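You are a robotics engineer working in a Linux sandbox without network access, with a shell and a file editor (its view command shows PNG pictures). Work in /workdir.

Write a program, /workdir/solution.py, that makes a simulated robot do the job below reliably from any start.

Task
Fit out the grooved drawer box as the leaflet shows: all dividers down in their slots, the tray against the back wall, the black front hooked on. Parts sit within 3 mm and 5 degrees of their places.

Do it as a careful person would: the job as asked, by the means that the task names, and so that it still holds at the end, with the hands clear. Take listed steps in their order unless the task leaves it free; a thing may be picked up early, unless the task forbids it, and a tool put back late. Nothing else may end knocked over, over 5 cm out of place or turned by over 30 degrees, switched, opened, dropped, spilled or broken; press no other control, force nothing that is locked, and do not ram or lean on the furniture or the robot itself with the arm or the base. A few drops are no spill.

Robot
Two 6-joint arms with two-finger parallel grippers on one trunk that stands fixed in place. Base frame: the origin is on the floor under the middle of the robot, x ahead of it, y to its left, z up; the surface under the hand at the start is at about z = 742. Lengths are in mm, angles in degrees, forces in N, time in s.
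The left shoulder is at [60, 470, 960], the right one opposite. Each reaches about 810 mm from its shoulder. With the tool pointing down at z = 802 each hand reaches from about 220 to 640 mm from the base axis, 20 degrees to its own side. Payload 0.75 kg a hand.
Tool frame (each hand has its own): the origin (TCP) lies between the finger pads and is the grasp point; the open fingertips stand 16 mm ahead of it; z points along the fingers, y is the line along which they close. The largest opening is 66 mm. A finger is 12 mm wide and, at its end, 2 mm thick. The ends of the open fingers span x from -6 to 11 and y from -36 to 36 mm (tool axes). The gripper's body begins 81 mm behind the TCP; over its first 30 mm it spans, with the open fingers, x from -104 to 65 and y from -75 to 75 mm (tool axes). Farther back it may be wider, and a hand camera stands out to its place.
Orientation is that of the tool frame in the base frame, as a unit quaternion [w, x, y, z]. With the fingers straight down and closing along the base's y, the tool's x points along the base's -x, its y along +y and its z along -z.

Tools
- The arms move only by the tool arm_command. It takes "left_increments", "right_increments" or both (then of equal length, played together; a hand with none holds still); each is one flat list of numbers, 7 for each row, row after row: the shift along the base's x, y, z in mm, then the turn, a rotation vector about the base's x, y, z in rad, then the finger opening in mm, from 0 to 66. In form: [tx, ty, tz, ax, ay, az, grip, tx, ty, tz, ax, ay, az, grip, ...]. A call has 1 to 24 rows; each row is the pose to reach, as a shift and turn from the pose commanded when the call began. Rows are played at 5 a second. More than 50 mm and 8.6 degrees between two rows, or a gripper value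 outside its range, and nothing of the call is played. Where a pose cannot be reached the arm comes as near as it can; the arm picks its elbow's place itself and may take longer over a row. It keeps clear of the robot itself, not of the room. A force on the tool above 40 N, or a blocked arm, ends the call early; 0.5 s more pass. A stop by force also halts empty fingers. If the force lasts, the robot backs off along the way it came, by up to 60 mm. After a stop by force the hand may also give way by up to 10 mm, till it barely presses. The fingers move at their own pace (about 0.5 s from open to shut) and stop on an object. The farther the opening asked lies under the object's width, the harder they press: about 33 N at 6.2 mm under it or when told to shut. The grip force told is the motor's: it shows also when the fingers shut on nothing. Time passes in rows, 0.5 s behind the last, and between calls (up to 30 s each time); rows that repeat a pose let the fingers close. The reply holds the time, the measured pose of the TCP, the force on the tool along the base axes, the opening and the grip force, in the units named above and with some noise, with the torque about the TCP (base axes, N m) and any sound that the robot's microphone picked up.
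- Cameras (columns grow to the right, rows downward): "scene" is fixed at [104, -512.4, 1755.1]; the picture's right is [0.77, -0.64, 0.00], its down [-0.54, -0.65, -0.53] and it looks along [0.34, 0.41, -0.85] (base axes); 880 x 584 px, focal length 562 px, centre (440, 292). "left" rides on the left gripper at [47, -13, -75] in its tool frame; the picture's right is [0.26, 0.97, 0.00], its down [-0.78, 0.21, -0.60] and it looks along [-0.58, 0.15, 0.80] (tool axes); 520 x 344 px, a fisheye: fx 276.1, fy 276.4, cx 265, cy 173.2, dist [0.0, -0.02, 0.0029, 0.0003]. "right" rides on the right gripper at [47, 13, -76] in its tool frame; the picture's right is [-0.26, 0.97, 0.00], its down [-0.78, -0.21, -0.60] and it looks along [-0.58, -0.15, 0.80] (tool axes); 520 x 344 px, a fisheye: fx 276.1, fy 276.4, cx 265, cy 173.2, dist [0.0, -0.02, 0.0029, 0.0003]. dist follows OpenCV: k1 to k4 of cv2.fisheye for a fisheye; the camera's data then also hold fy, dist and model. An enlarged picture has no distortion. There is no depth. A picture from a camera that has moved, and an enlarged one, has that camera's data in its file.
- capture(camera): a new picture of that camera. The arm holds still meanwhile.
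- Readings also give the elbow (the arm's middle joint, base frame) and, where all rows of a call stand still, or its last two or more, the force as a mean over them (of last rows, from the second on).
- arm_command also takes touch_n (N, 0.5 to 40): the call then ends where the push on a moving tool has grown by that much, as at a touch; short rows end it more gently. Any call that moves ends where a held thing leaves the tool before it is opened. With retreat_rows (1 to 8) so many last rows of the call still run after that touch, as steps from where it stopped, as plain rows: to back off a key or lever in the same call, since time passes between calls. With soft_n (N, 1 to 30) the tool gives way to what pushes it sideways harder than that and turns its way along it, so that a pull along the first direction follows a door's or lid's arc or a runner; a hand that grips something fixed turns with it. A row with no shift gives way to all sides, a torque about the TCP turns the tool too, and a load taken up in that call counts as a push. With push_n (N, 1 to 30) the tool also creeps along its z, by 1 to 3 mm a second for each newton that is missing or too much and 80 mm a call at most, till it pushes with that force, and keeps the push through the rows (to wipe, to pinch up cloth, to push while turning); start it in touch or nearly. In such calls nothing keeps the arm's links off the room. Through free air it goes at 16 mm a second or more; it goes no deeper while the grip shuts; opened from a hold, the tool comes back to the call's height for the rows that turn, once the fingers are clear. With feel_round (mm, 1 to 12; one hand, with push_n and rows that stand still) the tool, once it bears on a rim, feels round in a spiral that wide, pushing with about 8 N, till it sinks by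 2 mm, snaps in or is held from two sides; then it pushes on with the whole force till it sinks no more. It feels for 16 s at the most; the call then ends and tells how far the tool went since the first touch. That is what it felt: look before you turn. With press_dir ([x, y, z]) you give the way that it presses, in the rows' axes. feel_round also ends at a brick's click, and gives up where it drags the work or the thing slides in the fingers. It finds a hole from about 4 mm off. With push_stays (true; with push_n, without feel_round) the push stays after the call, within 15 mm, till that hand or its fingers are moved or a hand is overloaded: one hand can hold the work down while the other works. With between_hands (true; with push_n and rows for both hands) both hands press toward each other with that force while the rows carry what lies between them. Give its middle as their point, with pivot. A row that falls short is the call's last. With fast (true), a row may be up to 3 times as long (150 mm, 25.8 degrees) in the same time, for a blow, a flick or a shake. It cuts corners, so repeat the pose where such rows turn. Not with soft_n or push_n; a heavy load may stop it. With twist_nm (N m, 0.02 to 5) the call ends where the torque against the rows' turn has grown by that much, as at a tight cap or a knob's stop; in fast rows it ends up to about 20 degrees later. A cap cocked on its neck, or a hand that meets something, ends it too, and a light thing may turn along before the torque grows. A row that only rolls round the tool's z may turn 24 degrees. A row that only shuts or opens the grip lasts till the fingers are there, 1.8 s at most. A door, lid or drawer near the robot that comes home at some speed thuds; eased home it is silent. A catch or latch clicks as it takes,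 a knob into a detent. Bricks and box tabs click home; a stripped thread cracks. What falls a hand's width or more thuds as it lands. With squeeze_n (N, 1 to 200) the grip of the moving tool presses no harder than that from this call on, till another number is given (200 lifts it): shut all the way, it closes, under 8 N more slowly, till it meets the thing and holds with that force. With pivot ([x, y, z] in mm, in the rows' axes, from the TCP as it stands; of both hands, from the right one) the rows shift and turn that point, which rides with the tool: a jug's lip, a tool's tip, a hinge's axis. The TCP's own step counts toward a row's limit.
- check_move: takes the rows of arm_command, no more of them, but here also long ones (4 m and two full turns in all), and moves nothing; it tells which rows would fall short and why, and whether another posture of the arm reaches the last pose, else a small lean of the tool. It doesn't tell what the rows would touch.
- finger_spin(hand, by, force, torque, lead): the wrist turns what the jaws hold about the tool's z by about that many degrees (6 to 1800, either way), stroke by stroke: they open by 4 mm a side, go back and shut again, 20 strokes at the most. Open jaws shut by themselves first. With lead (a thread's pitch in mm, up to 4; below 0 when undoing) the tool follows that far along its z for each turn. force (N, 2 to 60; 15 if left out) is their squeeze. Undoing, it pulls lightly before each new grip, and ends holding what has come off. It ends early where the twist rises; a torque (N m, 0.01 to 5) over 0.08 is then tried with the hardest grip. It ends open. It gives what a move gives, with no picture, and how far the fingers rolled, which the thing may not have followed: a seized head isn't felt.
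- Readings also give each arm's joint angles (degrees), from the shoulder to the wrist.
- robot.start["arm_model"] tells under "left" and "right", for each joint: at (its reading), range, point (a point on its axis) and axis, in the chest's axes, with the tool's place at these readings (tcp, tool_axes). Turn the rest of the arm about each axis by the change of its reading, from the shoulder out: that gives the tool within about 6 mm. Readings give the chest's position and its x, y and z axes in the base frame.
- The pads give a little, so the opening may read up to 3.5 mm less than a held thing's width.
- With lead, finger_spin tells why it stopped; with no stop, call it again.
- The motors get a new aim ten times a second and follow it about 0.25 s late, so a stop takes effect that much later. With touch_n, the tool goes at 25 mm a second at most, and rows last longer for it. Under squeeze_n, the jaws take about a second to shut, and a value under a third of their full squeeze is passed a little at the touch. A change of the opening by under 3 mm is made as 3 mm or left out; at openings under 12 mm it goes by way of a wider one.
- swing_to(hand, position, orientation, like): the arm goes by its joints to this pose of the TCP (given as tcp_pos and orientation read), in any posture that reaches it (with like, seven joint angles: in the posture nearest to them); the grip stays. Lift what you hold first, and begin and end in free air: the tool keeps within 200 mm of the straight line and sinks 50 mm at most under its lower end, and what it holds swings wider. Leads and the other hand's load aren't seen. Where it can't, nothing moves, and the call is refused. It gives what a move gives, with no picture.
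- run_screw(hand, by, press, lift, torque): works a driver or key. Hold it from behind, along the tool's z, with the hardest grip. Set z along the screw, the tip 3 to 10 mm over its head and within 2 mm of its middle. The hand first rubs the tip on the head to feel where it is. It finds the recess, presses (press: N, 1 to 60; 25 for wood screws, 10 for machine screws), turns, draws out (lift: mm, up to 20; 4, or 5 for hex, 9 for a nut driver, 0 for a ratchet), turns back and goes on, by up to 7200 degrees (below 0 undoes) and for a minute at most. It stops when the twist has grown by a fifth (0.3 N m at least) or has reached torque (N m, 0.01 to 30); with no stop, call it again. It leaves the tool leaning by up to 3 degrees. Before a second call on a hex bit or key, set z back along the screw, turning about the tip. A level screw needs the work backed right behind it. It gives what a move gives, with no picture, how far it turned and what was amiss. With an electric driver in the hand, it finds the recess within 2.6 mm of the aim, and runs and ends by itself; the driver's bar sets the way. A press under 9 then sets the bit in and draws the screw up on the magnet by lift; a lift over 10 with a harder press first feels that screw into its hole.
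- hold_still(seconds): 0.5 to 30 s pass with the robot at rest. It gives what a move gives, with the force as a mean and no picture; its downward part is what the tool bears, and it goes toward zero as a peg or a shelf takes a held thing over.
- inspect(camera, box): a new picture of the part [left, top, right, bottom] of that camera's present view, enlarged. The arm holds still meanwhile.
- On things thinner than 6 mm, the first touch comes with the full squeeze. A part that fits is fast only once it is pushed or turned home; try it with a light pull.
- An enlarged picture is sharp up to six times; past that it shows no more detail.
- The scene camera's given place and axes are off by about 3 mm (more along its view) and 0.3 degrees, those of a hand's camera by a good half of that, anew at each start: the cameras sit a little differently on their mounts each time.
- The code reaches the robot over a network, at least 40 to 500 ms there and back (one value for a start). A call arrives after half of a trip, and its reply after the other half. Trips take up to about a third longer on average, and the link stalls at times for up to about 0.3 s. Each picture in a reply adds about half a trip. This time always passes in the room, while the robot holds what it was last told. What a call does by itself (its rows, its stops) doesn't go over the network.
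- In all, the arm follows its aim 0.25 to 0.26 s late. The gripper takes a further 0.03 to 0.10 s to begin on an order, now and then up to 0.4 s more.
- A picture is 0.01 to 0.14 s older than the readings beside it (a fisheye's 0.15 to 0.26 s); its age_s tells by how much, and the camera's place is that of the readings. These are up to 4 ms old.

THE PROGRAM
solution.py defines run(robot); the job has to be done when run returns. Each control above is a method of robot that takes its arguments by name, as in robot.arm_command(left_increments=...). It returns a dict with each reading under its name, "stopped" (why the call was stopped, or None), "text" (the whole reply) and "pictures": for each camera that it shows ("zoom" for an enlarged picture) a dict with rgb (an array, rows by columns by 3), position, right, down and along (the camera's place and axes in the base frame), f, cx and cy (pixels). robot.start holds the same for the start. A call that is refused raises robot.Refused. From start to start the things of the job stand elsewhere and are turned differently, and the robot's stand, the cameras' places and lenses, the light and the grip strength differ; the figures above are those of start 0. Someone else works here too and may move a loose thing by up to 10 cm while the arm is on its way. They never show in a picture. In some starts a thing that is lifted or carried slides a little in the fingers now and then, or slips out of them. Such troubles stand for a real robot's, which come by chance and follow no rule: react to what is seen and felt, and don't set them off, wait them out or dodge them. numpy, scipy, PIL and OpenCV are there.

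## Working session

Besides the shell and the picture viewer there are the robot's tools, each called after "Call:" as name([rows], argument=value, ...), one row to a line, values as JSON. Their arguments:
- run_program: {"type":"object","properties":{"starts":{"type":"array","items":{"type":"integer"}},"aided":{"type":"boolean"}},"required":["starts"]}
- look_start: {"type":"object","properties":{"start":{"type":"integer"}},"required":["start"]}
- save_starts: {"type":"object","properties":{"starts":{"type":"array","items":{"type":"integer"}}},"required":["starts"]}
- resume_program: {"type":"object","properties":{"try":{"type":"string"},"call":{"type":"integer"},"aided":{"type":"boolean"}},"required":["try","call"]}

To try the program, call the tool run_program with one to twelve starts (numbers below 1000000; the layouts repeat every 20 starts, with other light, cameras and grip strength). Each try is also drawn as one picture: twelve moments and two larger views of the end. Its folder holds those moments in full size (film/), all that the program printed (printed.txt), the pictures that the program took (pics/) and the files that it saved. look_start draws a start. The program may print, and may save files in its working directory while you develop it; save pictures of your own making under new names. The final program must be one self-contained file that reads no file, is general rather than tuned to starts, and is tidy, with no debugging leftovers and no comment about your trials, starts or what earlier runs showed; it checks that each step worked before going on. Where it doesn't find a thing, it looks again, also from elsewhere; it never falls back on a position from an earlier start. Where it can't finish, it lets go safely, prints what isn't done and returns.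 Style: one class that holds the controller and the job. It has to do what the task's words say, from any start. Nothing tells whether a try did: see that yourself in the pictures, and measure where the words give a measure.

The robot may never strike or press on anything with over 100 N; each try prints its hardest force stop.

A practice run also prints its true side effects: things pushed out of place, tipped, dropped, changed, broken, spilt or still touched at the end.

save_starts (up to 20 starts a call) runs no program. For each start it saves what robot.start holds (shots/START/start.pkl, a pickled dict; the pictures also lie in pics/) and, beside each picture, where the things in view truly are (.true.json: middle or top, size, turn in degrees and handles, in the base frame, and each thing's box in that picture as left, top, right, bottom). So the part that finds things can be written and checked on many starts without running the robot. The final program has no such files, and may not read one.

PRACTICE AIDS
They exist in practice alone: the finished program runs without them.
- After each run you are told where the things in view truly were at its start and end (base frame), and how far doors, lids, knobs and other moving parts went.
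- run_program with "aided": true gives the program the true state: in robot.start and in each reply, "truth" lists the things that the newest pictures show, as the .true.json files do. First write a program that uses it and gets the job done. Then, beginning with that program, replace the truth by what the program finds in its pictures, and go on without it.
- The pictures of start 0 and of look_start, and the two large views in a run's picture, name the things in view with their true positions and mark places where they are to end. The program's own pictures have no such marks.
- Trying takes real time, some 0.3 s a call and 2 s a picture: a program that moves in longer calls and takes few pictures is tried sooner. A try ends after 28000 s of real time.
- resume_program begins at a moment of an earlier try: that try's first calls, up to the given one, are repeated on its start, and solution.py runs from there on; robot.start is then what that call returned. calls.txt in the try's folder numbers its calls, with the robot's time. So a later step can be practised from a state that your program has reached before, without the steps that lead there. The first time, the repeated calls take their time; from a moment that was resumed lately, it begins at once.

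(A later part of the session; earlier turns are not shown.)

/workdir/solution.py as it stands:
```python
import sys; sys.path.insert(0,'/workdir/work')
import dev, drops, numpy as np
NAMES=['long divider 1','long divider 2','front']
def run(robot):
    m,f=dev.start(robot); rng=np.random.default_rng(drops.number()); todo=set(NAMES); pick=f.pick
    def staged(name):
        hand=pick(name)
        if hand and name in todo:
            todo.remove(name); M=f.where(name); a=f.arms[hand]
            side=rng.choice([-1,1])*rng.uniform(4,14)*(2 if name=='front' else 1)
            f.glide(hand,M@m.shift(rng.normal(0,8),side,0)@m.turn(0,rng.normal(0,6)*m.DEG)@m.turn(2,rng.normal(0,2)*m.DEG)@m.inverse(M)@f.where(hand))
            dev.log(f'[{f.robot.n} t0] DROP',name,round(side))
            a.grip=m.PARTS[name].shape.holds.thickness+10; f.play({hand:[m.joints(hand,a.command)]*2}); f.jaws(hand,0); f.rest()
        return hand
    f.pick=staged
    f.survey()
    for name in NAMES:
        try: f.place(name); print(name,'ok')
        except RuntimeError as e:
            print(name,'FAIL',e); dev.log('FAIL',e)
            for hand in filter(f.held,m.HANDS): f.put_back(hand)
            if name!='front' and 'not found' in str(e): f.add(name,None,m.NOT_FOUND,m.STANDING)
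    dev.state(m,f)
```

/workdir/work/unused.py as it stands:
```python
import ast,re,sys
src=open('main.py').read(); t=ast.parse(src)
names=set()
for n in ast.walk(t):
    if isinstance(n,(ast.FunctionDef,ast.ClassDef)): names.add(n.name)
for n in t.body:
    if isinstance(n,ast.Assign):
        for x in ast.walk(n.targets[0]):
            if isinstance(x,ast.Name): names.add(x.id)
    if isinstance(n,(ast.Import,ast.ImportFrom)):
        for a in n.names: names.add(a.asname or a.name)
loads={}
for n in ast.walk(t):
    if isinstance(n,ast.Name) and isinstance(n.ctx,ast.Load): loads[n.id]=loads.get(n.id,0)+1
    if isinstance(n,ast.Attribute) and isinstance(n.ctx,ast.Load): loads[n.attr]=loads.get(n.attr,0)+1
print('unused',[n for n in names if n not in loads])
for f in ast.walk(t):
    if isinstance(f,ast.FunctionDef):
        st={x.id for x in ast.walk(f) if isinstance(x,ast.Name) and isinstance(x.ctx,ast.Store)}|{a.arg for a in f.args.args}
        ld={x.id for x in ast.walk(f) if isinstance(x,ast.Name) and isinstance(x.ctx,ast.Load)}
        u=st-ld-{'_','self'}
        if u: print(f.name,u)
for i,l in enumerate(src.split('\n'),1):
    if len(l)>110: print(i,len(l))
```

```bash
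cd /workdir/runs; for d in 029_*; do echo == $d; cat $d/printed.txt | head -20; grep -n -E "DROP|FAIL" $d/log.txt | head; done; ls 029_start180; cat ../work/seg.sh; cat ../work/dev.py
```

```text
== 029_start180
The long divider 1 slipped out of the fingers.
long divider 1 FAIL no hand can get at the long divider 1 where it lies
The long divider 2 slipped out of the fingers.
long divider 2 ok
The front slipped out of the fingers.
front FAIL no hand can get at the front where it lies
92:[150 t0] DROP long divider 1 -11
149:FAIL no hand can get at the long divider 1 where it lies
163:[194 t0] DROP long divider 2 9
340:[373 t0] DROP front 20
373:FAIL no hand can get at the front where it lies
== 029_start183
The long divider 1 slipped out of the fingers.
long divider 1 ok
The long divider 2 slipped out of the fingers.
long divider 2 FAIL no hand can get at the long divider 2 where it lies
The front slipped out of the fingers.
front ok
64:[92 t0] DROP long divider 1 13
184:[193 t0] DROP long divider 2 11
214:FAIL no hand can get at the long divider 2 where it lies
284:[297 t0] DROP front -26
== 029_start188
The long divider 1 slipped out of the fingers.
long divider 1 FAIL no hand can get at the long divider 1 where it lies
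The long divider 2 slipped out of the fingers.
long divider 2 ok
front FAIL the box has no place where the front can be put in
60:[94 t0] DROP long divider 1 -11
95:FAIL no hand can get at the long divider 1 where it lies
155:[156 t0] DROP long divider 2 -8
328:FAIL the box has no place where the front can be put in
== 029_start194
The long divider 1 slipped out of the fingers.
long divider 1 FAIL no hand can get at the long divider 1 where it lies
The long divider 2 slipped out of the fingers.
long divider 2 ok
The front slipped out of the fingers.
front FAIL the front fell and was not found again
67:[101 t0] DROP long divider 1 13
98:FAIL no hand can get at the long divider 1 where it lies
114:[132 t0] DROP long divider 2 14
258:[264 t0] DROP front 27
370:FAIL the front fell and was not found again
== 029_start196
The long divider 1 slipped out of the fingers.
long divider 1 FAIL the long divider 1 fell and was not found again
The long divider 2 slipped out of the fingers.
long divider 2 FAIL no hand can get at the long divider 2 where it lies
front FAIL the box has no place where the front can be put in
58:[92 t0] DROP long divider 1 -8
164:FAIL the long divider 1 fell and was not found again
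181:[161 t0] DROP long divider 2 4
211:FAIL no hand can get at the long divider 2 where it lies
214:FAIL the box has no place where the front can be put in
== 029_start199
The long divider 1 slipped out of the fingers.
long divider 1 ok
The long divider 2 slipped out of the fingers.
long divider 2 FAIL no hand can get at the long divider 2 where it lies
The front slipped out of the fingers.
front FAIL no hand can get at the front where it lies
58:[93 t0] DROP long divider 1 -10
171:[191 t0] DROP long divider 2 14
201:FAIL no hand can get at the long divider 2 where it lies
236:[265 t0] DROP front -27
264:FAIL no hand can get at the front where it lies
__pycache__
calls.pkl
calls.txt
film
film.png
fits
log.txt
main.py
pics
printed.txt
solution.py
# seg.sh RUN "place name" [lines]
awk -v k="place $2\$" '$0~k{if(!d)p=1;d=1;print;next} /\] (place|review)/{p=0} p' ../runs/$1/log.txt | grep -v "^    #" | grep -v "read \[\|run-up\|settle\|travel\|side \|route lack\|jaws\|anchor" | sed 's/ grip .*F\[/ F[/; s/  */ /g' | cut -c1-125 | head -${3:-45}
"""Development harness: builds main.py from src/, logs calls, draws fits."""
import glob, os, pickle, sys, time, json, zlib
import numpy as np, cv2
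np.set_printoptions(precision=2,suppress=True,linewidth=220)
def build(dst='/workdir/work/main.py'):
    open(dst,'w').write(''.join(open(f).read() for f in sorted(glob.glob('/workdir/work/src/*.py'))))
def load(path):
    import importlib.util
    spec=importlib.util.spec_from_file_location('main',path); m=importlib.util.module_from_spec(spec); sys.modules['main']=m; spec.loader.exec_module(m); return m
class Tap:
    """wraps the robot: keeps truth away from the program, records the replies"""
    def __init__(s,robot,n=0):
        s._r=robot; s.Refused=robot.Refused; s.truth=[]; s.n=n; s.f=open('calls.pkl','wb'); s.last={}
        s.start=s._take('start',{'base':n},robot.start)
    def _take(s,name,kw,r):
        r=dict(r); 
        for t in r.get('truth') or []: pass
        if r.get('truth'): s.truth=r['truth']+[t for t in s.truth if t['centre'] not in [x['centre'] for x in r['truth']]][:20]
        if 'clock' in r: s.last=r
        small=dict(r); small['pictures']={k:{**p,'rgb':p['rgb'] if name=='start' else None} for k,p in (r.get('pictures') or {}).items()}
        pickle.dump((name,kw,small),s.f); s.f.flush()
        if r.get('stopped'): log('STOPPED',s.n,name,r['stopped'])
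        return r
    def __getattr__(s,name):
        def call(**kw):
            s.n+=1
            try: r=getattr(s._r,name)(**kw)
            except s.Refused as e:
                pickle.dump((name,kw,str(e)),s.f); log('REFUSED',s.n,name,e); raise
            return s._take(name,kw,r)
        return call
LOG=None
def log(*a):
    global LOG
    if LOG is None: LOG=open('log.txt','w')
    print(*a,file=LOG,flush=True)
def overlay(m,view,edges,worth=None):
    im=np.ascontiguousarray(np.clip((view.rgb/255.)**.75*255,0,255).astype(np.uint8))
    for k,(a,b) in enumerate(zip(m.pixels(view,edges[:,:3]-.35*edges[:,3:6]),m.pixels(view,edges[:,:3]+.35*edges[:,3:6]))):
        col=(0,255,255) if worth is None or worth[k]>.4 else (255,0,255)
        cv2.line(im,tuple(np.rint(a*16).astype(int)),tuple(np.rint(b*16).astype(int)),col,1,cv2.LINE_AA,4)
    return im
def instrument(m,save=True):
    F=m.DrawerFitter; os.makedirs('fits',exist_ok=True)
    def wrap(name,after=None,before=None):
        if not hasattr(F,name): return
        old=getattr(F,name)
        def new(self,*a,**k):
            if before: before(self,*a,**k)
            t=time.process_time(); r=old(self,*a,**k)
            if after: after(self,r,time.process_time()-t,*a,**k)
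            return r
        setattr(F,name,new)
    def photo(self,r,t,camera,points):
        if r: r.n=self.robot.n; r.drawn=[]
    wrap('photograph',photo)
    def match(self,r,t,views,name,suspect=None,doubt=None):
        if not views: return
        tag=' '.join(f'#{v.n}{v.camera[0]}' for v in (r.views if r else views))
        if r is None: log(f'    {tag} {name}: hidden'); return
        M=self.where(name); R=M[:3,:3]
        log(f'    {tag} {name}{"" if doubt is None else " wide" if suspect==name else " arm"}: {r.score:.2f} n{r.count} d{(r.twist[:3]@R).round(1)}{np.degrees(r.twist[3:]@R).round(1)}')
        if save:
            mv=m.motion(r.twist,M[:3,3])
            for view,e in self.sights(r.views,name,mv):
                e=m.carry_edges(mv,e); w=m.edge_offsets(view,e,1.0)[1]
                pickle.dump((view.n,name,m.pixels(view,e[:,:3]-.35*e[:,3:6]).astype(np.float32),m.pixels(view,e[:,:3]+.35*e[:,3:6]).astype(np.float32),w.astype(np.float16),r.score,view.pose,mv@M),open('fits/all.pkl','ab'))
    def snap(self,views,names):
        views=list(filter(None,views))
        if save:
            fr={k:{**vars(v),'shape':None} for k,v in self.frames.items()}
            pickle.dump(dict(frames=fr,cov=self.cov.astype(np.float64),arms=self.arms,done=list(self.done),fixtures=self.fixtures,mat=self.nearest,fallen=self.fallen,views=[(v.n,v.camera,v.f,v.centre) for v in views],names=names),open(f'fits/s{views[0].n if views else 0}.pkl','wb'))
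    wrap('study',before=snap)
    wrap('match',match)
    def brief(a): return ' '.join(x if isinstance(x,str) else str(x[:3,3].round(0)) if getattr(x,'shape',0)==(4,4) else f'{len(x)} to {x[-1][:2,3].round(0)} {np.degrees(np.arctan2(x[-1][1,0],x[-1][0,0])):.0f}' if isinstance(x,list) and x and getattr(x[0],'shape',0)==(4,4) else str(x)[:40] for x in a)
    for name in ('travel','watch','find','pick','insert','drag','anchor','place','seek','hand_over','calibrate','review','hover','pass_level'):
        wrap(name,before=lambda self,*a,_n=name,**k:log(f'[{self.robot.n} t{self.robot.last.get("clock",0):.0f}] {_n}',brief(a)),
             after=(lambda self,r,t,*a,_n=name,**k:log(f'   {_n} ->',r if isinstance(r,(bool,str,np.bool_,type(None))) else '',f'{t:.1f}s')) if name in ('pick','insert','drag','hand_over') else None)
    def sk(self,r,t,name):
        M=self.where(name); c=(M@m.shift(z=m.PARTS[name].shape.height/2))[:3,3]
        T=min(self.robot.truth or [dict(centre=[0,0,0])],key=lambda x:np.linalg.norm(x['centre']-c))
        log('   seek ->',self.frames[name].parent,self.fallen,c.round(0),f'tilt {np.degrees(np.arccos(M[2,2])):.0f} truth',T.get('name'),T['centre'],T.get('tilt'),f'{t:.1f}s')
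    wrap('seek',sk)
    wrap('any_grip',lambda self,r,t,name:log(f'   any_grip {r.hand} cost {r.cost:.1f} tip',(r.grip@m.FINGERTIP)[:3,3].round(0),'z',r.grip[:3,2].round(2),'w',r.hold.thickness,f'{t:.1f}s'))
    wrap('meeting',lambda self,r,t,name,g:log('   meeting at',r[0][:3,3].round(0),'tip',(r[2]@m.FINGERTIP)[:3,3].round(0),'z',r[2][:3,2].round(2),'w',r[1].thickness,'tools',(r[0]@m.inverse(self.frames[name].local))[:3,2].round(2),(r[0]@r[2])[:3,2].round(2),f'{t:.1f}s'))
    wrap('weigh_side',lambda self,r,t,views,name:log(f'      side {name} {self.frames[name].side:.1f}'))
    def rt(self,r,t,hand,goal):
        if r[0]>5:
            T=np.array([self.frames[hand+' base'].local@m.forward(hand,q+self.frames[hand+' joints'].local) for q in r[1]]); g=self.clearance(hand,T,self.obstacles(hand))
            log(f'      route lack {r[0]:.0f} rows {len(r[1])} gaps {g[0]:.0f} {g.min():.0f}@{g.argmin()} {g[-1]:.0f}')
    wrap('route',rt)
    def settle(self,r,t,hand,goal,*a,**k):
        d=m.difference(self.where(hand),goal); log(f'    [{self.robot.n}] settle {r} {d[:3].round(1)} {np.degrees(d[3:]).round(2)} F{self.robot.last[hand+"_ft_force"]}')
    wrap('settle',settle)
    wrap('jaws',lambda self,r,t,hand,o:o<10 and log(f'    [{self.robot.n}] jaws {hand} {r} {self.robot.last[hand+"_grip_force"]}N'))
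    def offs(self,r,t,name,hand,*a,**k):
        P=m.PARTS[name]; D=m.inverse(self.where(P.host)@P.seat)@self.where(name); r=self.ends(name)
        g=(m.inverse(self.where(name))@self.where(hand)@m.FINGERTIP)
        log(f'    [{self.robot.n}] ends {name} {r[0].round(1)} {r[1].round(1)} roll {np.degrees(D[2,1]):.1f} grip {g[:3,3].round(1)} p{np.degrees(np.arcsin(g[0,2])):.1f} r{np.degrees(g[1,2]):.1f} y{np.degrees(g[1,0]):.1f} F{self.robot.last[hand+"_ft_force"]}')
    wrap('observe',offs)
    def fol(self,r,t,paths,learn=True,pause=True):
        if not pause:
            h=list(paths)[0]; e=self.ends(self.held(h)); log(f'      [{self.robot.n}] run-up {e[0].round(1)} {e[1].round(1)}')
    wrap('follow',fol)
    def pre(self,name,hand,touched=False):
        if touched: e=self.ends(name); log(f'      [{self.robot.n}] read {e[0].round(1)} {e[1].round(1)}')
    wrap('observe',before=pre)
def state(m,f):
    for n in f.things():
        M=f.where(n); log(f'  {n}: {M[:3,3].round(1)} yaw {np.degrees(np.arctan2(M[1,0],M[0,0])):.1f} tilt {np.degrees(np.arccos(min(1,M[2,2]))):.1f} in {f.frames[n].parent} side {f.frames[n].side:.0f}')
    for h in m.HANDS: log(' ',h,'offsets',np.degrees(f.frames[h+' joints'].local),'sag',np.degrees(f.arms[h].sag),'fric',np.degrees(f.arms[h].friction))
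    log('  mat',f.nearest,'leaflet',(-f.fixtures[-2][:,3]@f.fixtures[-2][:,:3]-100*f.fixtures[-2][0,:3]).round(0),f.fixtures[-2][:,4])
def start(robot,path='/workdir/work/main.py'):
    import shutil; shutil.copy(path,'main.py')
    m=load('main.py'); instrument(m); f=m.DrawerFitter(Tap(robot)); return m,f
def restore(m,run,n):
    """a fitter in the state of snapshot n of a run, with that look's views"""
    import tape; from PIL import Image; from types import SimpleNamespace as R
    run=tape.rundir(run); calls,F=tape.files(run); S=pickle.load(open(f'{run}/fits/s{n}.pkl','rb'))
    first=calls[0][2] if calls[0][2].get('pictures') else pickle.load(open(run+'/first.pkl','rb'))
    f=m.DrawerFitter(R(start=first)); f.first=first
    f.cov=S['cov']; f.done=S['done']; f.fixtures=S['fixtures']; f.nearest=S["mat"]
    for h in m.HANDS: vars(f.arms[h]).update(vars(S['arms'][h]))
    shapes={'box':m.BOX,**m.HOLDERS,**{k:v.shape for k,v in m.PARTS.items()}}
    f.frames={k:R(**{**v,'shape':shapes.get(k)}) for k,v in S['frames'].items()}
    for k,p in m.PARTS.items():
        if not hasattr(f.frames[k],'origin'): f.frames[k].origin=(p.holder,p.stored if p.holder else m.NOT_FOUND)
    f.fallen=S.get('fallen',False)
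    views=[]; base=calls[0][1].get('base',0)
    for k,cam,foc,c in S['views']:
        v=m.make_view(cam,{**calls[k-base][2]['pictures']['zoom'],'rgb':np.array(Image.open(F[k-base]).convert('RGB'))},f.where(cam)); v.n=k; views.append(v)
    return f,views,S['names']
def resume(robot,run,n,call,path='/workdir/work/main.py'):
    import shutil; shutil.copy(path,'main.py')
    m=load('main.py'); instrument(m); f,views,names=restore(m,run,n); f.robot=Tap(robot,call); pickle.dump(f.first,open('first.pkl','wb'))
    f.study(views,names); return m,f
if __name__=='__main__': build()
```

```bash
cd /workdir/work; python3 dev.py; python3 unused.py; cp main.py ../solution.py; cp main.py main_030.py; cp -r src src_030; df -h /workdir | tail -1; du -sh ../runs
```

```text
unused ['__init__', 'run']
/dev/vda        252G   13G   70G  15% /
11G	../runs
```

Call:
run_program(starts=[200,201,202,203,204,205,206,207,208,209,210,211], aided=false)

```text
start 200: the program ran to its end; ended at 2014 s after 893 calls; force stops 0; side effects: none; picture: runs/030_start200/film.png
truly, at the start (base frame, mm): grooved drawer box middle [495.0, -35.0, 784.0], turned -90.0 degrees; long divider middle [513.0, 236.0, 769.0], turned -1.0 degrees; cross divider middle [514.0, 320.0, 769.0], turned -1.0 degrees; short divider middle [515.0, 404.0, 769.0], turned -1.0 degrees; long divider middle [514.0, 278.0, 769.0], turned -1.0 degrees; cross divider middle [515.0, 362.0, 769.0], turned -1.0 degrees; short divider middle [516.0, 446.0, 769.0], turned -1.0 degrees; top tray middle [563.0, -414.0, 755.0], turned -92.0 degrees; tray divider middle [358.0, -409.0, 761.0], turned -7.0 degrees; tray divider middle [353.0, -453.0, 761.0], turned -7.0 degrees; hook-on drawer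 front middle [510.0, -291.0, 805.0], turned -98.0 degrees; front holder middle [510.0, -292.0, 754.0], turned -98.0 degrees; divider holder middle [515.0, 341.0, 751.0], turned -91.0 degrees; small holder middle [356.0, -431.0, 747.0], turned -97.0 degrees
truly, at the end (base frame, mm): grooved drawer box middle [418.0, -94.0, 784.0], turned 0.0 degrees; long divider middle [418.0, -131.0, 771.0], turned 0.0 degrees; cross divider middle [514.0, -95.0, 771.0], turned 90.0 degrees; short divider middle [386.0, -135.0, 771.0], turned -90.0 degrees; long divider middle [418.0, -58.0, 771.0], turned 0.0 degrees; cross divider middle [450.0, -94.0, 771.0], turned 90.0 degrees; short divider middle [322.0, -54.0, 771.0], turned 90.0 degrees; top tray middle [523.0, -93.0, 807.0], turned 180.0 degrees; tray divider middle [523.0, -128.0, 809.0], turned 0.0 degrees; tray divider middle [523.0, -58.0, 809.0], turned 180.0 degrees; hook-on drawer front middle [235.0, -93.0, 801.0], turned 0.0 degrees; white mailer left front ear middle [353.0, -820.0, 741.0], turned to -0.0 degrees (shut 90.0, open 0.0); divider holder middle [514.0, 342.0, 751.0], turned -91.0 degrees
truly, parts that move: white mailer left inner wall turns from 90 (shut) to 0 (open) degrees: 0 at the start, 0 to 0 on the way, 0 at the end; white mailer left front ear turns from 90 (shut) to 0 (open) degrees: -0 at the start, -0 to -0 on the way, -0 at the end; white mailer left wall top turns from 90 (shut) to 0 (open) degrees: 0 at the start, 0 to 0 on the way, 0 at the end; white mailer left outer wall turns from 90 (shut) to 0 (open) degrees: 0 at the start, 0 to 0 on the way, 0 at the end
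The long divider 2 slipped out of the fingers.
The cross divider 2 slipped out of the fingers.
All parts are fitted.

start 201: the program ran to its end; ended at 1700 s after 947 calls; force stops 0; side effects: none; picture: runs/030_start201/film.png
truly, at the start (base frame, mm): grooved drawer box middle [489.0, 36.0, 784.0], turned 65.0 degrees; long divider middle [482.0, 291.0, 769.0], turned -11.0 degrees; cross divider middle [498.0, 374.0, 769.0], turned -11.0 degrees; short divider middle [513.0, 457.0, 769.0], turned -11.0 degrees; long divider middle [490.0, 333.0, 769.0], turned -11.0 degrees; cross divider middle [505.0, 415.0, 769.0], turned -11.0 degrees; short divider middle [521.0, 498.0, 769.0], turned -11.0 degrees; top tray middle [581.0, -396.0, 755.0], turned -80.0 degrees; tray divider middle [393.0, -329.0, 761.0], turned -13.0 degrees; tray divider middle [383.0, -372.0, 761.0], turned -13.0 degrees; hook-on drawer front middle [444.0, -248.0, 805.0], turned -88.0 degrees; divider holder middle [501.0, 395.0, 751.0], turned -101.0 degrees; front holder middle [444.0, -249.0, 754.0], turned -88.0 degrees; small holder middle [388.0, -350.0, 747.0], turned -103.0 degrees
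truly, at the end (base frame, mm): grooved drawer box middle [419.0, -60.0, 784.0], turned 6.0 degrees; long divider middle [423.0, -97.0, 771.0], turned -174.0 degrees; cross divider middle [515.0, -50.0, 771.0], turned -84.0 degrees; short divider middle [391.0, -104.0, 771.0], turned -84.0 degrees; long divider middle [416.0, -23.0, 771.0], turned 6.0 degrees; cross divider middle [451.0, -57.0, 771.0], turned -84.0 degrees; short divider middle [319.0, -30.0, 771.0], turned 96.0 degrees; top tray middle [524.0, -50.0, 807.0], turned 6.0 degrees; tray divider middle [521.0, -15.0, 809.0], turned -174.0 degrees; tray divider middle [528.0, -85.0, 809.0], turned 5.0 degrees; hook-on drawer front middle [237.0, -77.0, 801.0], turned 6.0 degrees; white mailer front wall middle [352.0, -905.0, 741.0], turned to 0.0 degrees (shut 90.0, open 0.0); white mailer left front ear middle [353.0, -770.0, 741.0], turned to -0.0 degrees (shut 90.0, open 0.0); divider holder middle [501.0, 395.0, 751.0], turned -101.0 degrees; white mailer right front ear middle [353.0, -1040.0, 741.0], turned to -0.0 degrees (shut 90.0, open 0.0)
truly, parts that move: white mailer left inner wall turns from 90 (shut) to 0 (open) degrees: 0 at the start, 0 to 0 on the way, 0 at the end; white mailer left wall top turns from 90 (shut) to 0 (open) degrees: 0 at the start, 0 to 0 on the way, 0 at the end; white mailer left front ear turns from 90 (shut) to 0 (open) degrees: -0 at the start, -0 to -0 on the way, -0 at the end; white mailer front wall turns from 90 (shut) to 0 (open) degrees: 0 at the start, 0 to 0 on the way, 0 at the end; white mailer left outer wall turns from 90 (shut) to 0 (open) degrees: 0 at the start, 0 to 0 on the way, 0 at the end; white mailer right front ear turns from 90 (shut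) to 0 (open) degrees: -0 at the start, -0 to -0 on the way, -0 at the end; white mailer left back ear turns from 90 (shut) to 0 (open) degrees: 0 at the start, 0 to 0 on the way, 0 at the end
The long divider 2 slipped out of the fingers.
The front slipped out of the fingers.
All parts are fitted.

start 202: the program ran to its end; ended at 1643 s after 785 calls; force stops 0; side effects: none; picture: runs/030_start202/film.png
truly, at the start (base frame, mm): grooved drawer box middle [559.0, -80.0, 784.0], turned -76.0 degrees; long divider middle [527.0, 211.0, 769.0], turned -15.0 degrees; cross divider middle [549.0, 292.0, 769.0], turned -15.0 degrees; short divider middle [571.0, 373.0, 769.0], turned -15.0 degrees; long divider middle [538.0, 252.0, 769.0], turned -15.0 degrees; cross divider middle [560.0, 333.0, 769.0], turned -15.0 degrees; short divider middle [582.0, 414.0, 769.0], turned -15.0 degrees; top tray middle [640.0, -491.0, 755.0], turned -112.0 degrees; tray divider middle [429.0, -440.0, 761.0], turned 22.0 degrees; tray divider middle [445.0, -481.0, 761.0], turned 22.0 degrees; hook-on drawer front middle [479.0, -335.0, 805.0], turned -84.0 degrees; front holder middle [479.0, -336.0, 754.0], turned -84.0 degrees
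truly, at the end (base frame, mm): grooved drawer box middle [456.0, -131.0, 784.0], turned -2.0 degrees; long divider middle [454.0, -168.0, 771.0], turned -2.0 degrees; cross divider middle [552.0, -135.0, 771.0], turned -92.0 degrees; short divider middle [422.0, -170.0, 771.0], turned -92.0 degrees; long divider middle [457.0, -94.0, 771.0], turned -2.0 degrees; cross divider middle [488.0, -132.0, 771.0], turned -92.0 degrees; short divider middle [361.0, -87.0, 771.0], turned 88.0 degrees; top tray middle [560.0, -136.0, 807.0], turned -2.0 degrees; tray divider middle [559.0, -170.0, 809.0], turned -2.0 degrees; tray divider middle [562.0, -100.0, 809.0], turned 178.0 degrees; hook-on drawer front middle [273.0, -124.0, 801.0], turned -2.0 degrees; white mailer left front ear middle [403.0, -870.0, 741.0], turned to -0.0 degrees (shut 90.0, open 0.0); small holder middle [437.0, -461.0, 747.0], turned -67.0 degrees; spare hinge pack middle [520.0, -685.0, 750.0], turned -10.0 degrees
truly, parts that move: white mailer left front ear turns from 90 (shut) to 0 (open) degrees: -0 at the start, -0 to -0 on the way, -0 at the end; white mailer left inner wall turns from 90 (shut) to 0 (open) degrees: 0 at the start, 0 to 0 on the way, 0 at the end; white mailer left wall top turns from 90 (shut) to 0 (open) degrees: 0 at the start, 0 to 0 on the way, 0 at the end
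All parts are fitted.

start 203: the program ran to its end; ended at 814 s after 437 calls; force stops 0; side effects: none; picture: runs/030_start203/film.png
truly, at the start (base frame, mm): grooved drawer box middle [491.0, -2.0, 784.0], turned -173.0 degrees; long divider middle [493.0, 236.0, 769.0], turned 9.0 degrees; cross divider middle [481.0, 319.0, 769.0], turned 9.0 degrees; short divider middle [468.0, 402.0, 769.0], turned 9.0 degrees; long divider middle [487.0, 278.0, 769.0], turned 9.0 degrees; cross divider middle [474.0, 361.0, 769.0], turned 9.0 degrees; short divider middle [462.0, 444.0, 769.0], turned 9.0 degrees; top tray middle [558.0, -384.0, 755.0], turned -93.0 degrees; tray divider middle [353.0, -406.0, 761.0], turned -6.0 degrees; tray divider middle [349.0, -450.0, 761.0], turned -6.0 degrees; hook-on drawer front middle [457.0, -274.0, 805.0], turned -90.0 degrees; divider holder middle [478.0, 340.0, 751.0], turned -81.0 degrees; front holder middle [457.0, -275.0, 754.0], turned -90.0 degrees; small holder middle [351.0, -428.0, 747.0], turned -96.0 degrees
truly, at the end (base frame, mm): grooved drawer box middle [399.0, 47.0, 784.0], turned -173.0 degrees; long divider middle [395.0, 84.0, 771.0], turned 7.0 degrees; cross divider middle [304.0, 35.0, 771.0], turned -83.0 degrees; short divider middle [466.0, 204.0, 759.0], turned 7.0 degrees; long divider middle [404.0, 10.0, 771.0], turned 7.0 degrees; cross divider middle [368.0, 43.0, 771.0], turned -83.0 degrees; short divider middle [462.0, 444.0, 769.0], turned 9.0 degrees; top tray middle [558.0, -384.0, 755.0], turned -93.0 degrees; tray divider middle [353.0, -406.0, 761.0], turned -6.0 degrees; tray divider middle [349.0, -450.0, 761.0], turned -6.0 degrees;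 hook-on drawer front middle [457.0, -274.0, 805.0], turned -90.0 degrees; small holder middle [351.0, -428.0, 747.0], turned -96.0 degrees; spare hinge pack middle [470.0, -635.0, 750.0], turned -10.0 degrees; white mailer left inner wall middle [450.0, -746.0, 741.0], turned to 0.0 degrees (shut 90.0, open 0.0); white mailer left front ear middle [353.0, -820.0, 741.0], turned to -0.0 degrees (shut 90.0, open 0.0); white mailer left wall top middle [450.0, -780.0, 741.0], turned to 0.0 degrees (shut 90.0, open 0.0)
truly, parts that move: white mailer left inner wall turns from 90 (shut) to 0 (open) degrees: 0 at the start, 0 to 0 on the way, 0 at the end; white mailer left wall top turns from 90 (shut) to 0 (open) degrees: 0 at the start, 0 to 0 on the way, 0 at the end; white mailer left front ear turns from 90 (shut) to 0 (open) degrees: -0 at the start, -0 to -0 on the way, -0 at the end
The short divider 1 slipped out of the fingers.
Stopped: no hand can get at the short divider 1 where it lies.
Not fitted: short divider 1, short divider 2, tray, tray divider 1, tray divider 2, front

start 204: the program ran to its end; ended at 1559 s after 831 calls; force stops 0; side effects: none; picture: runs/030_start204/film.png
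truly, at the start (base frame, mm): grooved drawer box middle [506.0, 45.0, 784.0], turned 170.0 degrees; long divider middle [477.0, 249.0, 769.0], turned -9.0 degrees; cross divider middle [490.0, 331.0, 769.0], turned -9.0 degrees; short divider middle [504.0, 414.0, 769.0], turned -9.0 degrees; long divider middle [483.0, 290.0, 769.0], turned -9.0 degrees; cross divider middle [497.0, 373.0, 769.0], turned -9.0 degrees; short divider middle [511.0, 456.0, 769.0], turned -9.0 degrees; top tray middle [554.0, -450.0, 755.0], turned -84.0 degrees; tray divider middle [348.0, -388.0, 761.0], turned 1.0 degrees; tray divider middle [348.0, -432.0, 761.0], turned 1.0 degrees; hook-on drawer front middle [485.0, -306.0, 805.0], turned -89.0 degrees; divider holder middle [494.0, 352.0, 751.0], turned -99.0 degrees; front holder middle [485.0, -307.0, 754.0], turned -89.0 degrees; small holder middle [348.0, -410.0, 747.0], turned -89.0 degrees
truly, at the end (base frame, mm): grooved drawer box middle [416.0, -50.0, 784.0], turned 161.0 degrees; long divider middle [428.0, -15.0, 771.0], turned -19.0 degrees; cross divider middle [325.0, -19.0, 771.0], turned -109.0 degrees; short divider middle [460.0, -22.0, 771.0], turned 72.0 degrees; long divider middle [405.0, -85.0, 771.0], turned -19.0 degrees; cross divider middle [386.0, -40.0, 771.0], turned -109.0 degrees; short divider middle [495.0, -119.0, 771.0], turned -109.0 degrees; top tray middle [317.0, -17.0, 807.0], turned -19.0 degrees; tray divider middle [305.0, -50.0, 809.0], turned -19.0 degrees; tray divider middle [328.0, 15.0, 809.0], turned -19.0 degrees; hook-on drawer front middle [590.0, -108.0, 801.0], turned 161.0 degrees; spare hinge pack middle [470.0, -635.0, 750.0], turned -10.0 degrees; white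 mailer left inner wall middle [450.0, -746.0, 741.0], turned to 0.0 degrees (shut 90.0, open 0.0); white mailer left wall top middle [450.0, -780.0, 741.0], turned to 0.0 degrees (shut 90.0, open 0.0); white mailer left outer wall middle [450.0, -815.0, 741.0], turned to 0.0 degrees (shut 90.0, open 0.0); white mailer left front ear middle [353.0, -820.0, 741.0], turned to -0.0 degrees (shut 90.0, open 0.0)
truly, parts that move: white mailer left inner wall turns from 90 (shut) to 0 (open) degrees: 0 at the start, 0 to 0 on the way, 0 at the end; white mailer left wall top turns from 90 (shut) to 0 (open) degrees: 0 at the start, 0 to 0 on the way, 0 at the end; white mailer left outer wall turns from 90 (shut) to 0 (open) degrees: 0 at the start, 0 to 0 on the way, 0 at the end; white mailer left front ear turns from 90 (shut) to 0 (open) degrees: -0 at the start, -0 to -0 on the way, -0 at the end
All parts are fitted.

start 205: the program ran to its end; ended at 1754 s after 828 calls; force stops 1, the hardest at 40 N; side effects: none; picture: runs/030_start205/film.png
truly, at the start (base frame, mm): grooved drawer box middle [437.0, -45.0, 784.0], turned -177.0 degrees; long divider middle [514.0, 208.0, 769.0], turned 2.0 degrees; cross divider middle [511.0, 292.0, 769.0], turned 2.0 degrees; short divider middle [508.0, 376.0, 769.0], turned 2.0 degrees; long divider middle [513.0, 250.0, 769.0], turned 2.0 degrees; cross divider middle [509.0, 334.0, 769.0], turned 2.0 degrees; short divider middle [506.0, 418.0, 769.0], turned 2.0 degrees; top tray middle [529.0, -500.0, 755.0], turned -76.0 degrees; tray divider middle [336.0, -422.0, 761.0], turned -31.0 degrees; tray divider middle [314.0, -460.0, 761.0], turned -31.0 degrees; hook-on drawer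 front middle [548.0, -338.0, 805.0], turned -96.0 degrees; divider holder middle [510.0, 313.0, 751.0], turned -88.0 degrees
truly, at the end (base frame, mm): grooved drawer box middle [402.0, -69.0, 784.0], turned 151.0 degrees; long divider middle [419.0, -37.0, 771.0], turned -29.0 degrees; cross divider middle [318.0, -22.0, 771.0], turned -119.0 degrees; short divider middle [449.0, -50.0, 771.0], turned 61.0 degrees; long divider middle [383.0, -101.0, 771.0], turned -29.0 degrees; cross divider middle [374.0, -54.0, 771.0], turned -119.0 degrees; short divider middle [465.0, -152.0, 771.0], turned -119.0 degrees; top tray middle [310.0, -18.0, 807.0], turned -29.0 degrees; tray divider middle [293.0, -47.0, 809.0], turned -29.0 degrees; tray divider middle [327.0, 12.0, 809.0], turned -29.0 degrees; hook-on drawer front middle [562.0, -158.0, 801.0], turned 151.0 degrees; white mailer left front ear middle [303.0, -870.0, 741.0], turned to -0.0 degrees (shut 90.0, open 0.0); spare hinge pack middle [420.0, -685.0, 750.0], turned -10.0 degrees; white mailer left inner wall middle [400.0, -796.0, 741.0], turned to 0.0 degrees (shut 90.0, open 0.0)
truly, parts that move: white mailer left inner wall turns from 90 (shut) to 0 (open) degrees: 0 at the start, 0 to 0 on the way, 0 at the end; white mailer left wall top turns from 90 (shut) to 0 (open) degrees: 0 at the start, 0 to 0 on the way, 0 at the end; white mailer left front ear turns from 90 (shut) to 0 (open) degrees: -0 at the start, -0 to -0 on the way, -0 at the end; white mailer left outer wall turns from 90 (shut) to 0 (open) degrees: 0 at the start, 0 to 0 on the way, 0 at the end; white mailer left back ear turns from 90 (shut) to 0 (open) degrees: 0 at the start, 0 to 0 on the way, 0 at the end
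All parts are fitted.

start 206: the program ran to its end; ended at 1298 s after 764 calls; force stops 0; side effects: none; picture: runs/030_start206/film.png
truly, at the start (base frame, mm): grooved drawer box middle [495.0, -35.0, 784.0], turned -90.0 degrees; long divider middle [542.0, 225.0, 769.0], turned -2.0 degrees; cross divider middle [544.0, 309.0, 769.0], turned -2.0 degrees; short divider middle [546.0, 393.0, 769.0], turned -2.0 degrees; long divider middle [543.0, 267.0, 769.0], turned -2.0 degrees; cross divider middle [545.0, 351.0, 769.0], turned -2.0 degrees; short divider middle [547.0, 435.0, 769.0], turned -2.0 degrees; top tray middle [567.0, -452.0, 755.0], turned -84.0 degrees; tray divider middle [349.0, -395.0, 761.0], turned 18.0 degrees; tray divider middle [363.0, -437.0, 761.0], turned 18.0 degrees; hook-on drawer front middle [498.0, -303.0, 805.0], turned -92.0 degrees; divider holder middle [545.0, 330.0, 751.0], turned -92.0 degrees; front holder middle [498.0, -304.0, 754.0], turned -92.0 degrees; small holder middle [356.0, -416.0, 747.0], turned -72.0 degrees
truly, at the end (base frame, mm): grooved drawer box middle [414.0, -119.0, 784.0], turned 0.0 degrees; long divider middle [414.0, -155.0, 771.0], turned 0.0 degrees; cross divider middle [511.0, -119.0, 771.0], turned 90.0 degrees; short divider middle [383.0, -159.0, 771.0], turned -90.0 degrees; long divider middle [415.0, -81.0, 771.0], turned 0.0 degrees; cross divider middle [447.0, -119.0, 771.0], turned 90.0 degrees; short divider middle [319.0, -78.0, 771.0], turned 90.0 degrees; top tray middle [519.0, -118.0, 807.0], turned 0.0 degrees; tray divider middle [520.0, -152.0, 809.0], turned 0.0 degrees; tray divider middle [520.0, -83.0, 809.0], turned -180.0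 degrees; hook-on drawer front middle [231.0, -118.0, 801.0], turned 0.0 degrees; small holder middle [357.0, -418.0, 747.0], turned -72.0 degrees; spare hinge pack middle [470.0, -635.0, 750.0], turned -10.0 degrees; white mailer left inner wall middle [450.0, -746.0, 741.0], turned to 0.0 degrees (shut 90.0, open 0.0); white mailer left front ear middle [353.0, -820.0, 741.0], turned to -0.0 degrees (shut 90.0, open 0.0); white mailer left wall top middle [450.0, -780.0, 741.0], turned to 0.0 degrees (shut 90.0, open 0.0)
truly, parts that move: white mailer left inner wall turns from 90 (shut) to 0 (open) degrees: 0 at the start, 0 to 0 on the way, 0 at the end; white mailer left wall top turns from 90 (shut) to 0 (open) degrees: 0 at the start, 0 to 0 on the way, 0 at the end; white mailer left front ear turns from 90 (shut) to 0 (open) degrees: -0 at the start, -0 to -0 on the way, -0 at the end
All parts are fitted.

start 207: the program ran to its end; ended at 1643 s after 907 calls; force stops 0; side effects: none; picture: runs/030_start207/film.png
truly, at the start (base frame, mm): grooved drawer box middle [446.0, -140.0, 784.0], turned -177.0 degrees; long divider middle [468.0, 214.0, 769.0], turned 1.0 degrees; cross divider middle [466.0, 298.0, 769.0], turned 1.0 degrees; short divider middle [465.0, 382.0, 769.0], turned 1.0 degrees; long divider middle [467.0, 256.0, 769.0], turned 1.0 degrees; cross divider middle [465.0, 340.0, 769.0], turned 1.0 degrees; short divider middle [464.0, 424.0, 769.0], turned 1.0 degrees; top tray middle [567.0, -466.0, 755.0], turned -98.0 degrees; tray divider middle [337.0, -469.0, 761.0], turned -18.0 degrees; tray divider middle [324.0, -511.0, 761.0], turned -18.0 degrees; hook-on drawer front middle [492.0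, -345.0, 805.0], turned -91.0 degrees; front holder middle [492.0, -346.0, 754.0], turned -91.0 degrees; divider holder middle [466.0, 319.0, 751.0], turned -89.0 degrees
truly, at the end (base frame, mm): grooved drawer box middle [406.0, -95.0, 784.0], turned 161.0 degrees; long divider middle [418.0, -60.0, 771.0], turned -19.0 degrees; cross divider middle [316.0, -63.0, 771.0], turned -109.0 degrees; short divider middle [450.0, -68.0, 771.0], turned 71.0 degrees; long divider middle [394.0, -130.0, 771.0], turned -19.0 degrees; cross divider middle [376.0, -84.0, 771.0], turned -110.0 degrees; short divider middle [483.0, -166.0, 771.0], turned -109.0 degrees; top tray middle [308.0, -59.0, 807.0], turned -19.0 degrees; tray divider middle [296.0, -92.0, 809.0], turned -20.0 degrees; tray divider middle [321.0, -26.0, 809.0], turned -19.0 degrees; hook-on drawer front middle [579.0, -155.0, 801.0], turned 161.0 degrees; white mailer left front ear middle [303.0, -870.0, 741.0], turned to -0.0 degrees (shut 90.0, open 0.0); white mailer front wall middle [302.0, -1005.0, 741.0], turned to 0.0 degrees (shut 90.0, open 0.0); white mailer left outer wall middle [400.0, -865.0, 741.0], turned to 0.0 degrees (shut 90.0, open 0.0); white mailer left wall top middle [400.0, -830.0, 741.0], turned to 0.0 degrees (shut 90.0, open 0.0); divider holder middle [466.0, 319.0, 751.0], turned -89.0 degrees
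truly, parts that move: white mailer left inner wall turns from 90 (shut) to 0 (open) degrees: 0 at the start, 0 to 0 on the way, 0 at the end; white mailer left wall top turns from 90 (shut) to 0 (open) degrees: 0 at the start, 0 to 0 on the way, 0 at the end; white mailer left front ear turns from 90 (shut) to 0 (open) degrees: -0 at the start, -0 to -0 on the way, -0 at the end; white mailer front wall turns from 90 (shut) to 0 (open) degrees: 0 at the start, 0 to 0 on the way, 0 at the end; white mailer left outer wall turns from 90 (shut) to 0 (open) degrees: 0 at the start, 0 to 0 on the way, 0 at the end; white mailer left back ear turns from 90 (shut) to 0 (open) degrees: 0 at the start, 0 to 0 on the way, 0 at the end
All parts are fitted.

start 208: the program ran to its end; ended at 1624 s after 880 calls; force stops 0; side effects: none; picture: runs/030_start208/film.png
truly, at the start (base frame, mm): grooved drawer box middle [496.0, -34.0, 784.0], turned 63.0 degrees; long divider middle [460.0, 256.0, 769.0], turned -11.0 degrees; cross divider middle [476.0, 338.0, 769.0], turned -11.0 degrees; short divider middle [493.0, 421.0, 769.0], turned -11.0 degrees; long divider middle [468.0, 297.0, 769.0], turned -11.0 degrees; cross divider middle [484.0, 380.0, 769.0], turned -11.0 degrees; short divider middle [501.0, 462.0, 769.0], turned -11.0 degrees; top tray middle [646.0, -433.0, 755.0], turned -98.0 degrees; tray divider middle [380.0, -354.0, 761.0], turned 24.0 degrees; tray divider middle [397.0, -395.0, 761.0], turned 24.0 degrees; hook-on drawer front middle [593.0, -294.0, 805.0], turned -90.0 degrees; small holder middle [388.0, -374.0, 747.0], turned -66.0 degrees; front holder middle [593.0, -295.0, 754.0], turned -90.0 degrees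; divider holder middle [480.0, 359.0, 751.0], turned -101.0 degrees
truly, at the end (base frame, mm): grooved drawer box middle [405.0, -37.0, 784.0], turned 113.0 degrees; long divider middle [440.0, -22.0, 771.0], turned -67.0 degrees; cross divider middle [367.0, 51.0, 771.0], turned -157.0 degrees; short divider middle [455.0, -51.0, 771.0], turned 23.0 degrees; long divider middle [371.0, -52.0, 771.0], turned -67.0 degrees; cross divider middle [393.0, -8.0, 771.0], turned -157.0 degrees; short divider middle [405.0, -142.0, 771.0], turned -157.0 degrees; top tray middle [363.0, 59.0, 807.0], turned -67.0 degrees; tray divider middle [396.0, 73.0, 809.0], turned -67.0 degrees; tray divider middle [331.0, 45.0, 809.0], turned 114.0 degrees; hook-on drawer front middle [478.0, -205.0, 801.0], turned 113.0 degrees; divider holder middle [480.0, 358.0, 751.0], turned -101.0 degrees; white mailer left front ear middle [353.0, -820.0, 741.0], turned to -0.0 degrees (shut 90.0, open 0.0)
truly, parts that move: white mailer left inner wall turns from 90 (shut) to 0 (open) degrees: 0 at the start, 0 to 0 on the way, 0 at the end; white mailer left front ear turns from 90 (shut) to 0 (open) degrees: -0 at the start, -0 to -0 on the way, -0 at the end; white mailer left wall top turns from 90 (shut) to 0 (open) degrees: 0 at the start, 0 to 0 on the way, 0 at the end; white mailer left outer wall turns from 90 (shut) to 0 (open) degrees: 0 at the start, 0 to 0 on the way, 0 at the end; white mailer left back ear turns from 90 (shut) to 0 (open) degrees: 0 at the start, 0 to 0 on the way, 0 at the end
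All parts are fitted.

start 209: the program ran to its end; ended at 1476 s after 763 calls; force stops 0; side effects: none; picture: runs/030_start209/film.png
truly, at the start (base frame, mm): grooved drawer box middle [445.0, -35.0, 784.0], turned -90.0 degrees; long divider middle [508.0, 236.0, 769.0], turned -6.0 degrees; cross divider middle [518.0, 319.0, 769.0], turned -6.0 degrees; short divider middle [527.0, 403.0, 769.0], turned -6.0 degrees; long divider middle [513.0, 277.0, 769.0], turned -6.0 degrees; cross divider middle [522.0, 361.0, 769.0], turned -6.0 degrees; short divider middle [532.0, 444.0, 769.0], turned -6.0 degrees; top tray middle [538.0, -448.0, 755.0], turned -113.0 degrees; tray divider middle [323.0, -362.0, 761.0], turned 3.0 degrees; tray divider middle [326.0, -406.0, 761.0], turned 3.0 degrees; hook-on drawer front middle [432.0, -273.0, 805.0], turned -92.0 degrees; divider holder middle [520.0, 340.0, 751.0], turned -96.0 degrees; front holder middle [432.0, -274.0, 754.0], turned -92.0 degrees; small holder middle [324.0, -384.0, 747.0], turned -87.0 degrees; drawer leaflet middle [709.0, -90.0, 873.0], turned -90.0 degrees
truly, at the end (base frame, mm): grooved drawer box middle [421.0, -82.0, 784.0], turned -1.0 degrees; long divider middle [420.0, -119.0, 771.0], turned -1.0 degrees; cross divider middle [517.0, -84.0, 771.0], turned 89.0 degrees; short divider middle [388.0, -122.0, 771.0], turned -91.0 degrees; long divider middle [421.0, -45.0, 771.0], turned -1.0 degrees; cross divider middle [453.0, -82.0, 771.0], turned 89.0 degrees; short divider middle [326.0, -40.0, 771.0], turned 89.0 degrees; top tray middle [525.0, -83.0, 807.0], turned -1.0 degrees; tray divider middle [527.0, -48.0, 809.0], turned 179.0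 degrees; tray divider middle [526.0, -118.0, 809.0], turned -1.0 degrees; hook-on drawer front middle [238.0, -79.0, 801.0], turned -1.0 degrees; spare hinge pack middle [420.0, -635.0, 750.0], turned -10.0 degrees; small holder middle [324.0, -384.0, 747.0], turned -87.0 degrees; white mailer left inner wall middle [400.0, -746.0, 741.0], turned to 0.0 degrees (shut 90.0, open 0.0); white mailer left wall top middle [400.0, -780.0, 741.0], turned to 0.0 degrees (shut 90.0, open 0.0); white mailer left front ear middle [303.0, -820.0, 741.0], turned to -0.0 degrees (shut 90.0, open 0.0)
truly, parts that move: white mailer left inner wall turns from 90 (shut) to 0 (open) degrees: 0 at the start, 0 to 0 on the way, 0 at the end; white mailer left wall top turns from 90 (shut) to 0 (open) degrees: 0 at the start, 0 to 0 on the way, 0 at the end; white mailer left front ear turns from 90 (shut) to 0 (open) degrees: -0 at the start, -0 to -0 on the way, -0 at the end
All parts are fitted.

start 210: the program ran to its end; ended at 1611 s after 799 calls; force stops 0; side effects: none; picture: runs/030_start210/film.png
truly, at the start (base frame, mm): grooved drawer box middle [446.0, 59.0, 784.0], turned 5.0 degrees; long divider middle [421.0, 253.0, 769.0], turned 5.0 degrees; cross divider middle [414.0, 337.0, 769.0], turned 5.0 degrees; short divider middle [407.0, 420.0, 769.0], turned 5.0 degrees; long divider middle [417.0, 295.0, 769.0], turned 5.0 degrees; cross divider middle [410.0, 379.0, 769.0], turned 5.0 degrees; short divider middle [404.0, 462.0, 769.0], turned 5.0 degrees; top tray middle [557.0, -410.0, 755.0], turned -87.0 degrees; tray divider middle [378.0, -388.0, 761.0], turned -20.0 degrees; tray divider middle [362.0, -429.0, 761.0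], turned -20.0 degrees; hook-on drawer front middle [408.0, -283.0, 805.0], turned -93.0 degrees; front holder middle [408.0, -284.0, 754.0], turned -93.0 degrees; divider holder middle [412.0, 358.0, 751.0], turned -85.0 degrees; drawer leaflet middle [749.0, -54.0, 873.0], turned -89.0 degrees; small holder middle [370.0, -408.0, 747.0], turned -110.0 degrees
truly, at the end (base frame, mm): grooved drawer box middle [398.0, -62.0, 784.0], turned 166.0 degrees; long divider middle [406.0, -26.0, 771.0], turned 166.0 degrees; cross divider middle [304.0, -39.0, 771.0], turned 76.0 degrees; short divider middle [438.0, -30.0, 771.0], turned 76.0 degrees; long divider middle [389.0, -98.0, 771.0], turned 166.0 degrees; cross divider middle [366.0, -55.0, 771.0], turned 76.0 degrees; short divider middle [481.0, -124.0, 771.0], turned -104.0 degrees; top tray middle [296.0, -37.0, 807.0], turned -14.0 degrees; tray divider middle [305.0, -2.0, 809.0], turned -14.0 degrees; tray divider middle [289.0, -70.0, 809.0], turned -14.0 degrees; hook-on drawer front middle [575.0, -106.0, 801.0], turned 166.0 degrees; white mailer left front ear middle [303.0, -820.0, 741.0], turned to -0.0 degrees (shut 90.0, open 0.0); white mailer front wall middle [302.0, -955.0, 741.0], turned to 0.0 degrees (shut 90.0, open 0.0); divider holder middle [412.0, 357.0, 751.0], turned -85.0 degrees; white mailer left outer wall middle [400.0, -815.0, 741.0], turned to 0.0 degrees (shut 90.0, open 0.0); white mailer middle [400.0, -955.0, 741.0], turned -90.0 degrees
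truly, parts that move: white mailer left inner wall turns from 90 (shut) to 0 (open) degrees: 0 at the start, 0 to 0 on the way, 0 at the end; white mailer left front ear turns from 90 (shut) to 0 (open) degrees: -0 at the start, -0 to -0 on the way, -0 at the end; white mailer left outer wall turns from 90 (shut) to 0 (open) degrees: 0 at the start, 0 to 0 on the way, 0 at the end; white mailer left wall top turns from 90 (shut) to 0 (open) degrees: 0 at the start, 0 to 0 on the way, 0 at the end; white mailer left back ear turns from 90 (shut) to 0 (open) degrees: 0 at the start, 0 to 0 on the way, 0 at the end; white mailer front wall turns from 90 (shut) to 0 (open) degrees: 0 at the start, 0 to 0 on the way, 0 at the end
All parts are fitted.

start 211: the program ran to its end; ended at 1054 s after 476 calls; force stops 0; side effects: none; picture: runs/030_start211/film.png
truly, at the start (base frame, mm): grooved drawer box middle [476.0, -121.0, 784.0], turned -86.0 degrees; long divider middle [447.0, 155.0, 769.0], turned 14.0 degrees; cross divider middle [427.0, 236.0, 769.0], turned 14.0 degrees; short divider middle [406.0, 318.0, 769.0], turned 14.0 degrees; long divider middle [437.0, 196.0, 769.0], turned 14.0 degrees; cross divider middle [417.0, 277.0, 769.0], turned 14.0 degrees; short divider middle [396.0, 359.0, 769.0], turned 14.0 degrees; top tray middle [540.0, -530.0, 755.0], turned -108.0 degrees; tray divider middle [299.0, -538.0, 761.0], turned 36.0 degrees; tray divider middle [325.0, -574.0, 761.0], turned 36.0 degrees; hook-on drawer front middle [443.0, -386.0, 805.0], turned -88.0 degrees; divider holder middle [422.0, 257.0, 751.0], turned -76.0 degrees; front holder middle [443.0, -387.0, 754.0], turned -88.0 degrees;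 drawer leaflet middle [747.0, -107.0, 873.0], turned -89.0 degrees
truly, at the end (base frame, mm): grooved drawer box middle [370.0, -13.0, 784.0], turned 177.0 degrees; long divider middle [372.0, 24.0, 771.0], turned -3.0 degrees; cross divider middle [275.0, -7.0, 771.0], turned -93.0 degrees; short divider middle [405.0, 336.0, 765.0], turned 14.0 degrees; long divider middle [368.0, -50.0, 771.0], turned -3.0 degrees; cross divider middle [338.0, -10.0, 771.0], turned -93.0 degrees; short divider middle [397.0, 358.0, 769.0], turned 14.0 degrees; top tray middle [540.0, -530.0, 755.0], turned -108.0 degrees; tray divider middle [299.0, -538.0, 761.0], turned 36.0 degrees; tray divider middle [325.0, -574.0, 761.0], turned 36.0 degrees; hook-on drawer front middle [443.0, -386.0, 805.0], turned -88.0 degrees; small holder middle [312.0, -556.0, 747.0], turned -54.0 degrees; spare hinge pack middle [420.0, -735.0, 750.0], turned -10.0 degrees; divider holder middle [422.0, 257.0, 751.0], turned -76.0 degrees
truly, parts that move: white mailer left inner wall turns from 90 (shut) to 0 (open) degrees: 0 at the start, 0 to 0 on the way, 0 at the end; white mailer left front ear turns from 90 (shut) to 0 (open) degrees: -0 at the start, -0 to -0 on the way, -0 at the end; white mailer left wall top turns from 90 (shut) to 0 (open) degrees: 0 at the start, 0 to 0 on the way, 0 at the end
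The short divider 1 slipped out of the fingers.
Stopped: no hand can get at the short divider 1 where it lies.
Not fitted: short divider 1, short divider 2, tray, tray divider 1, tray divider 2, front
```

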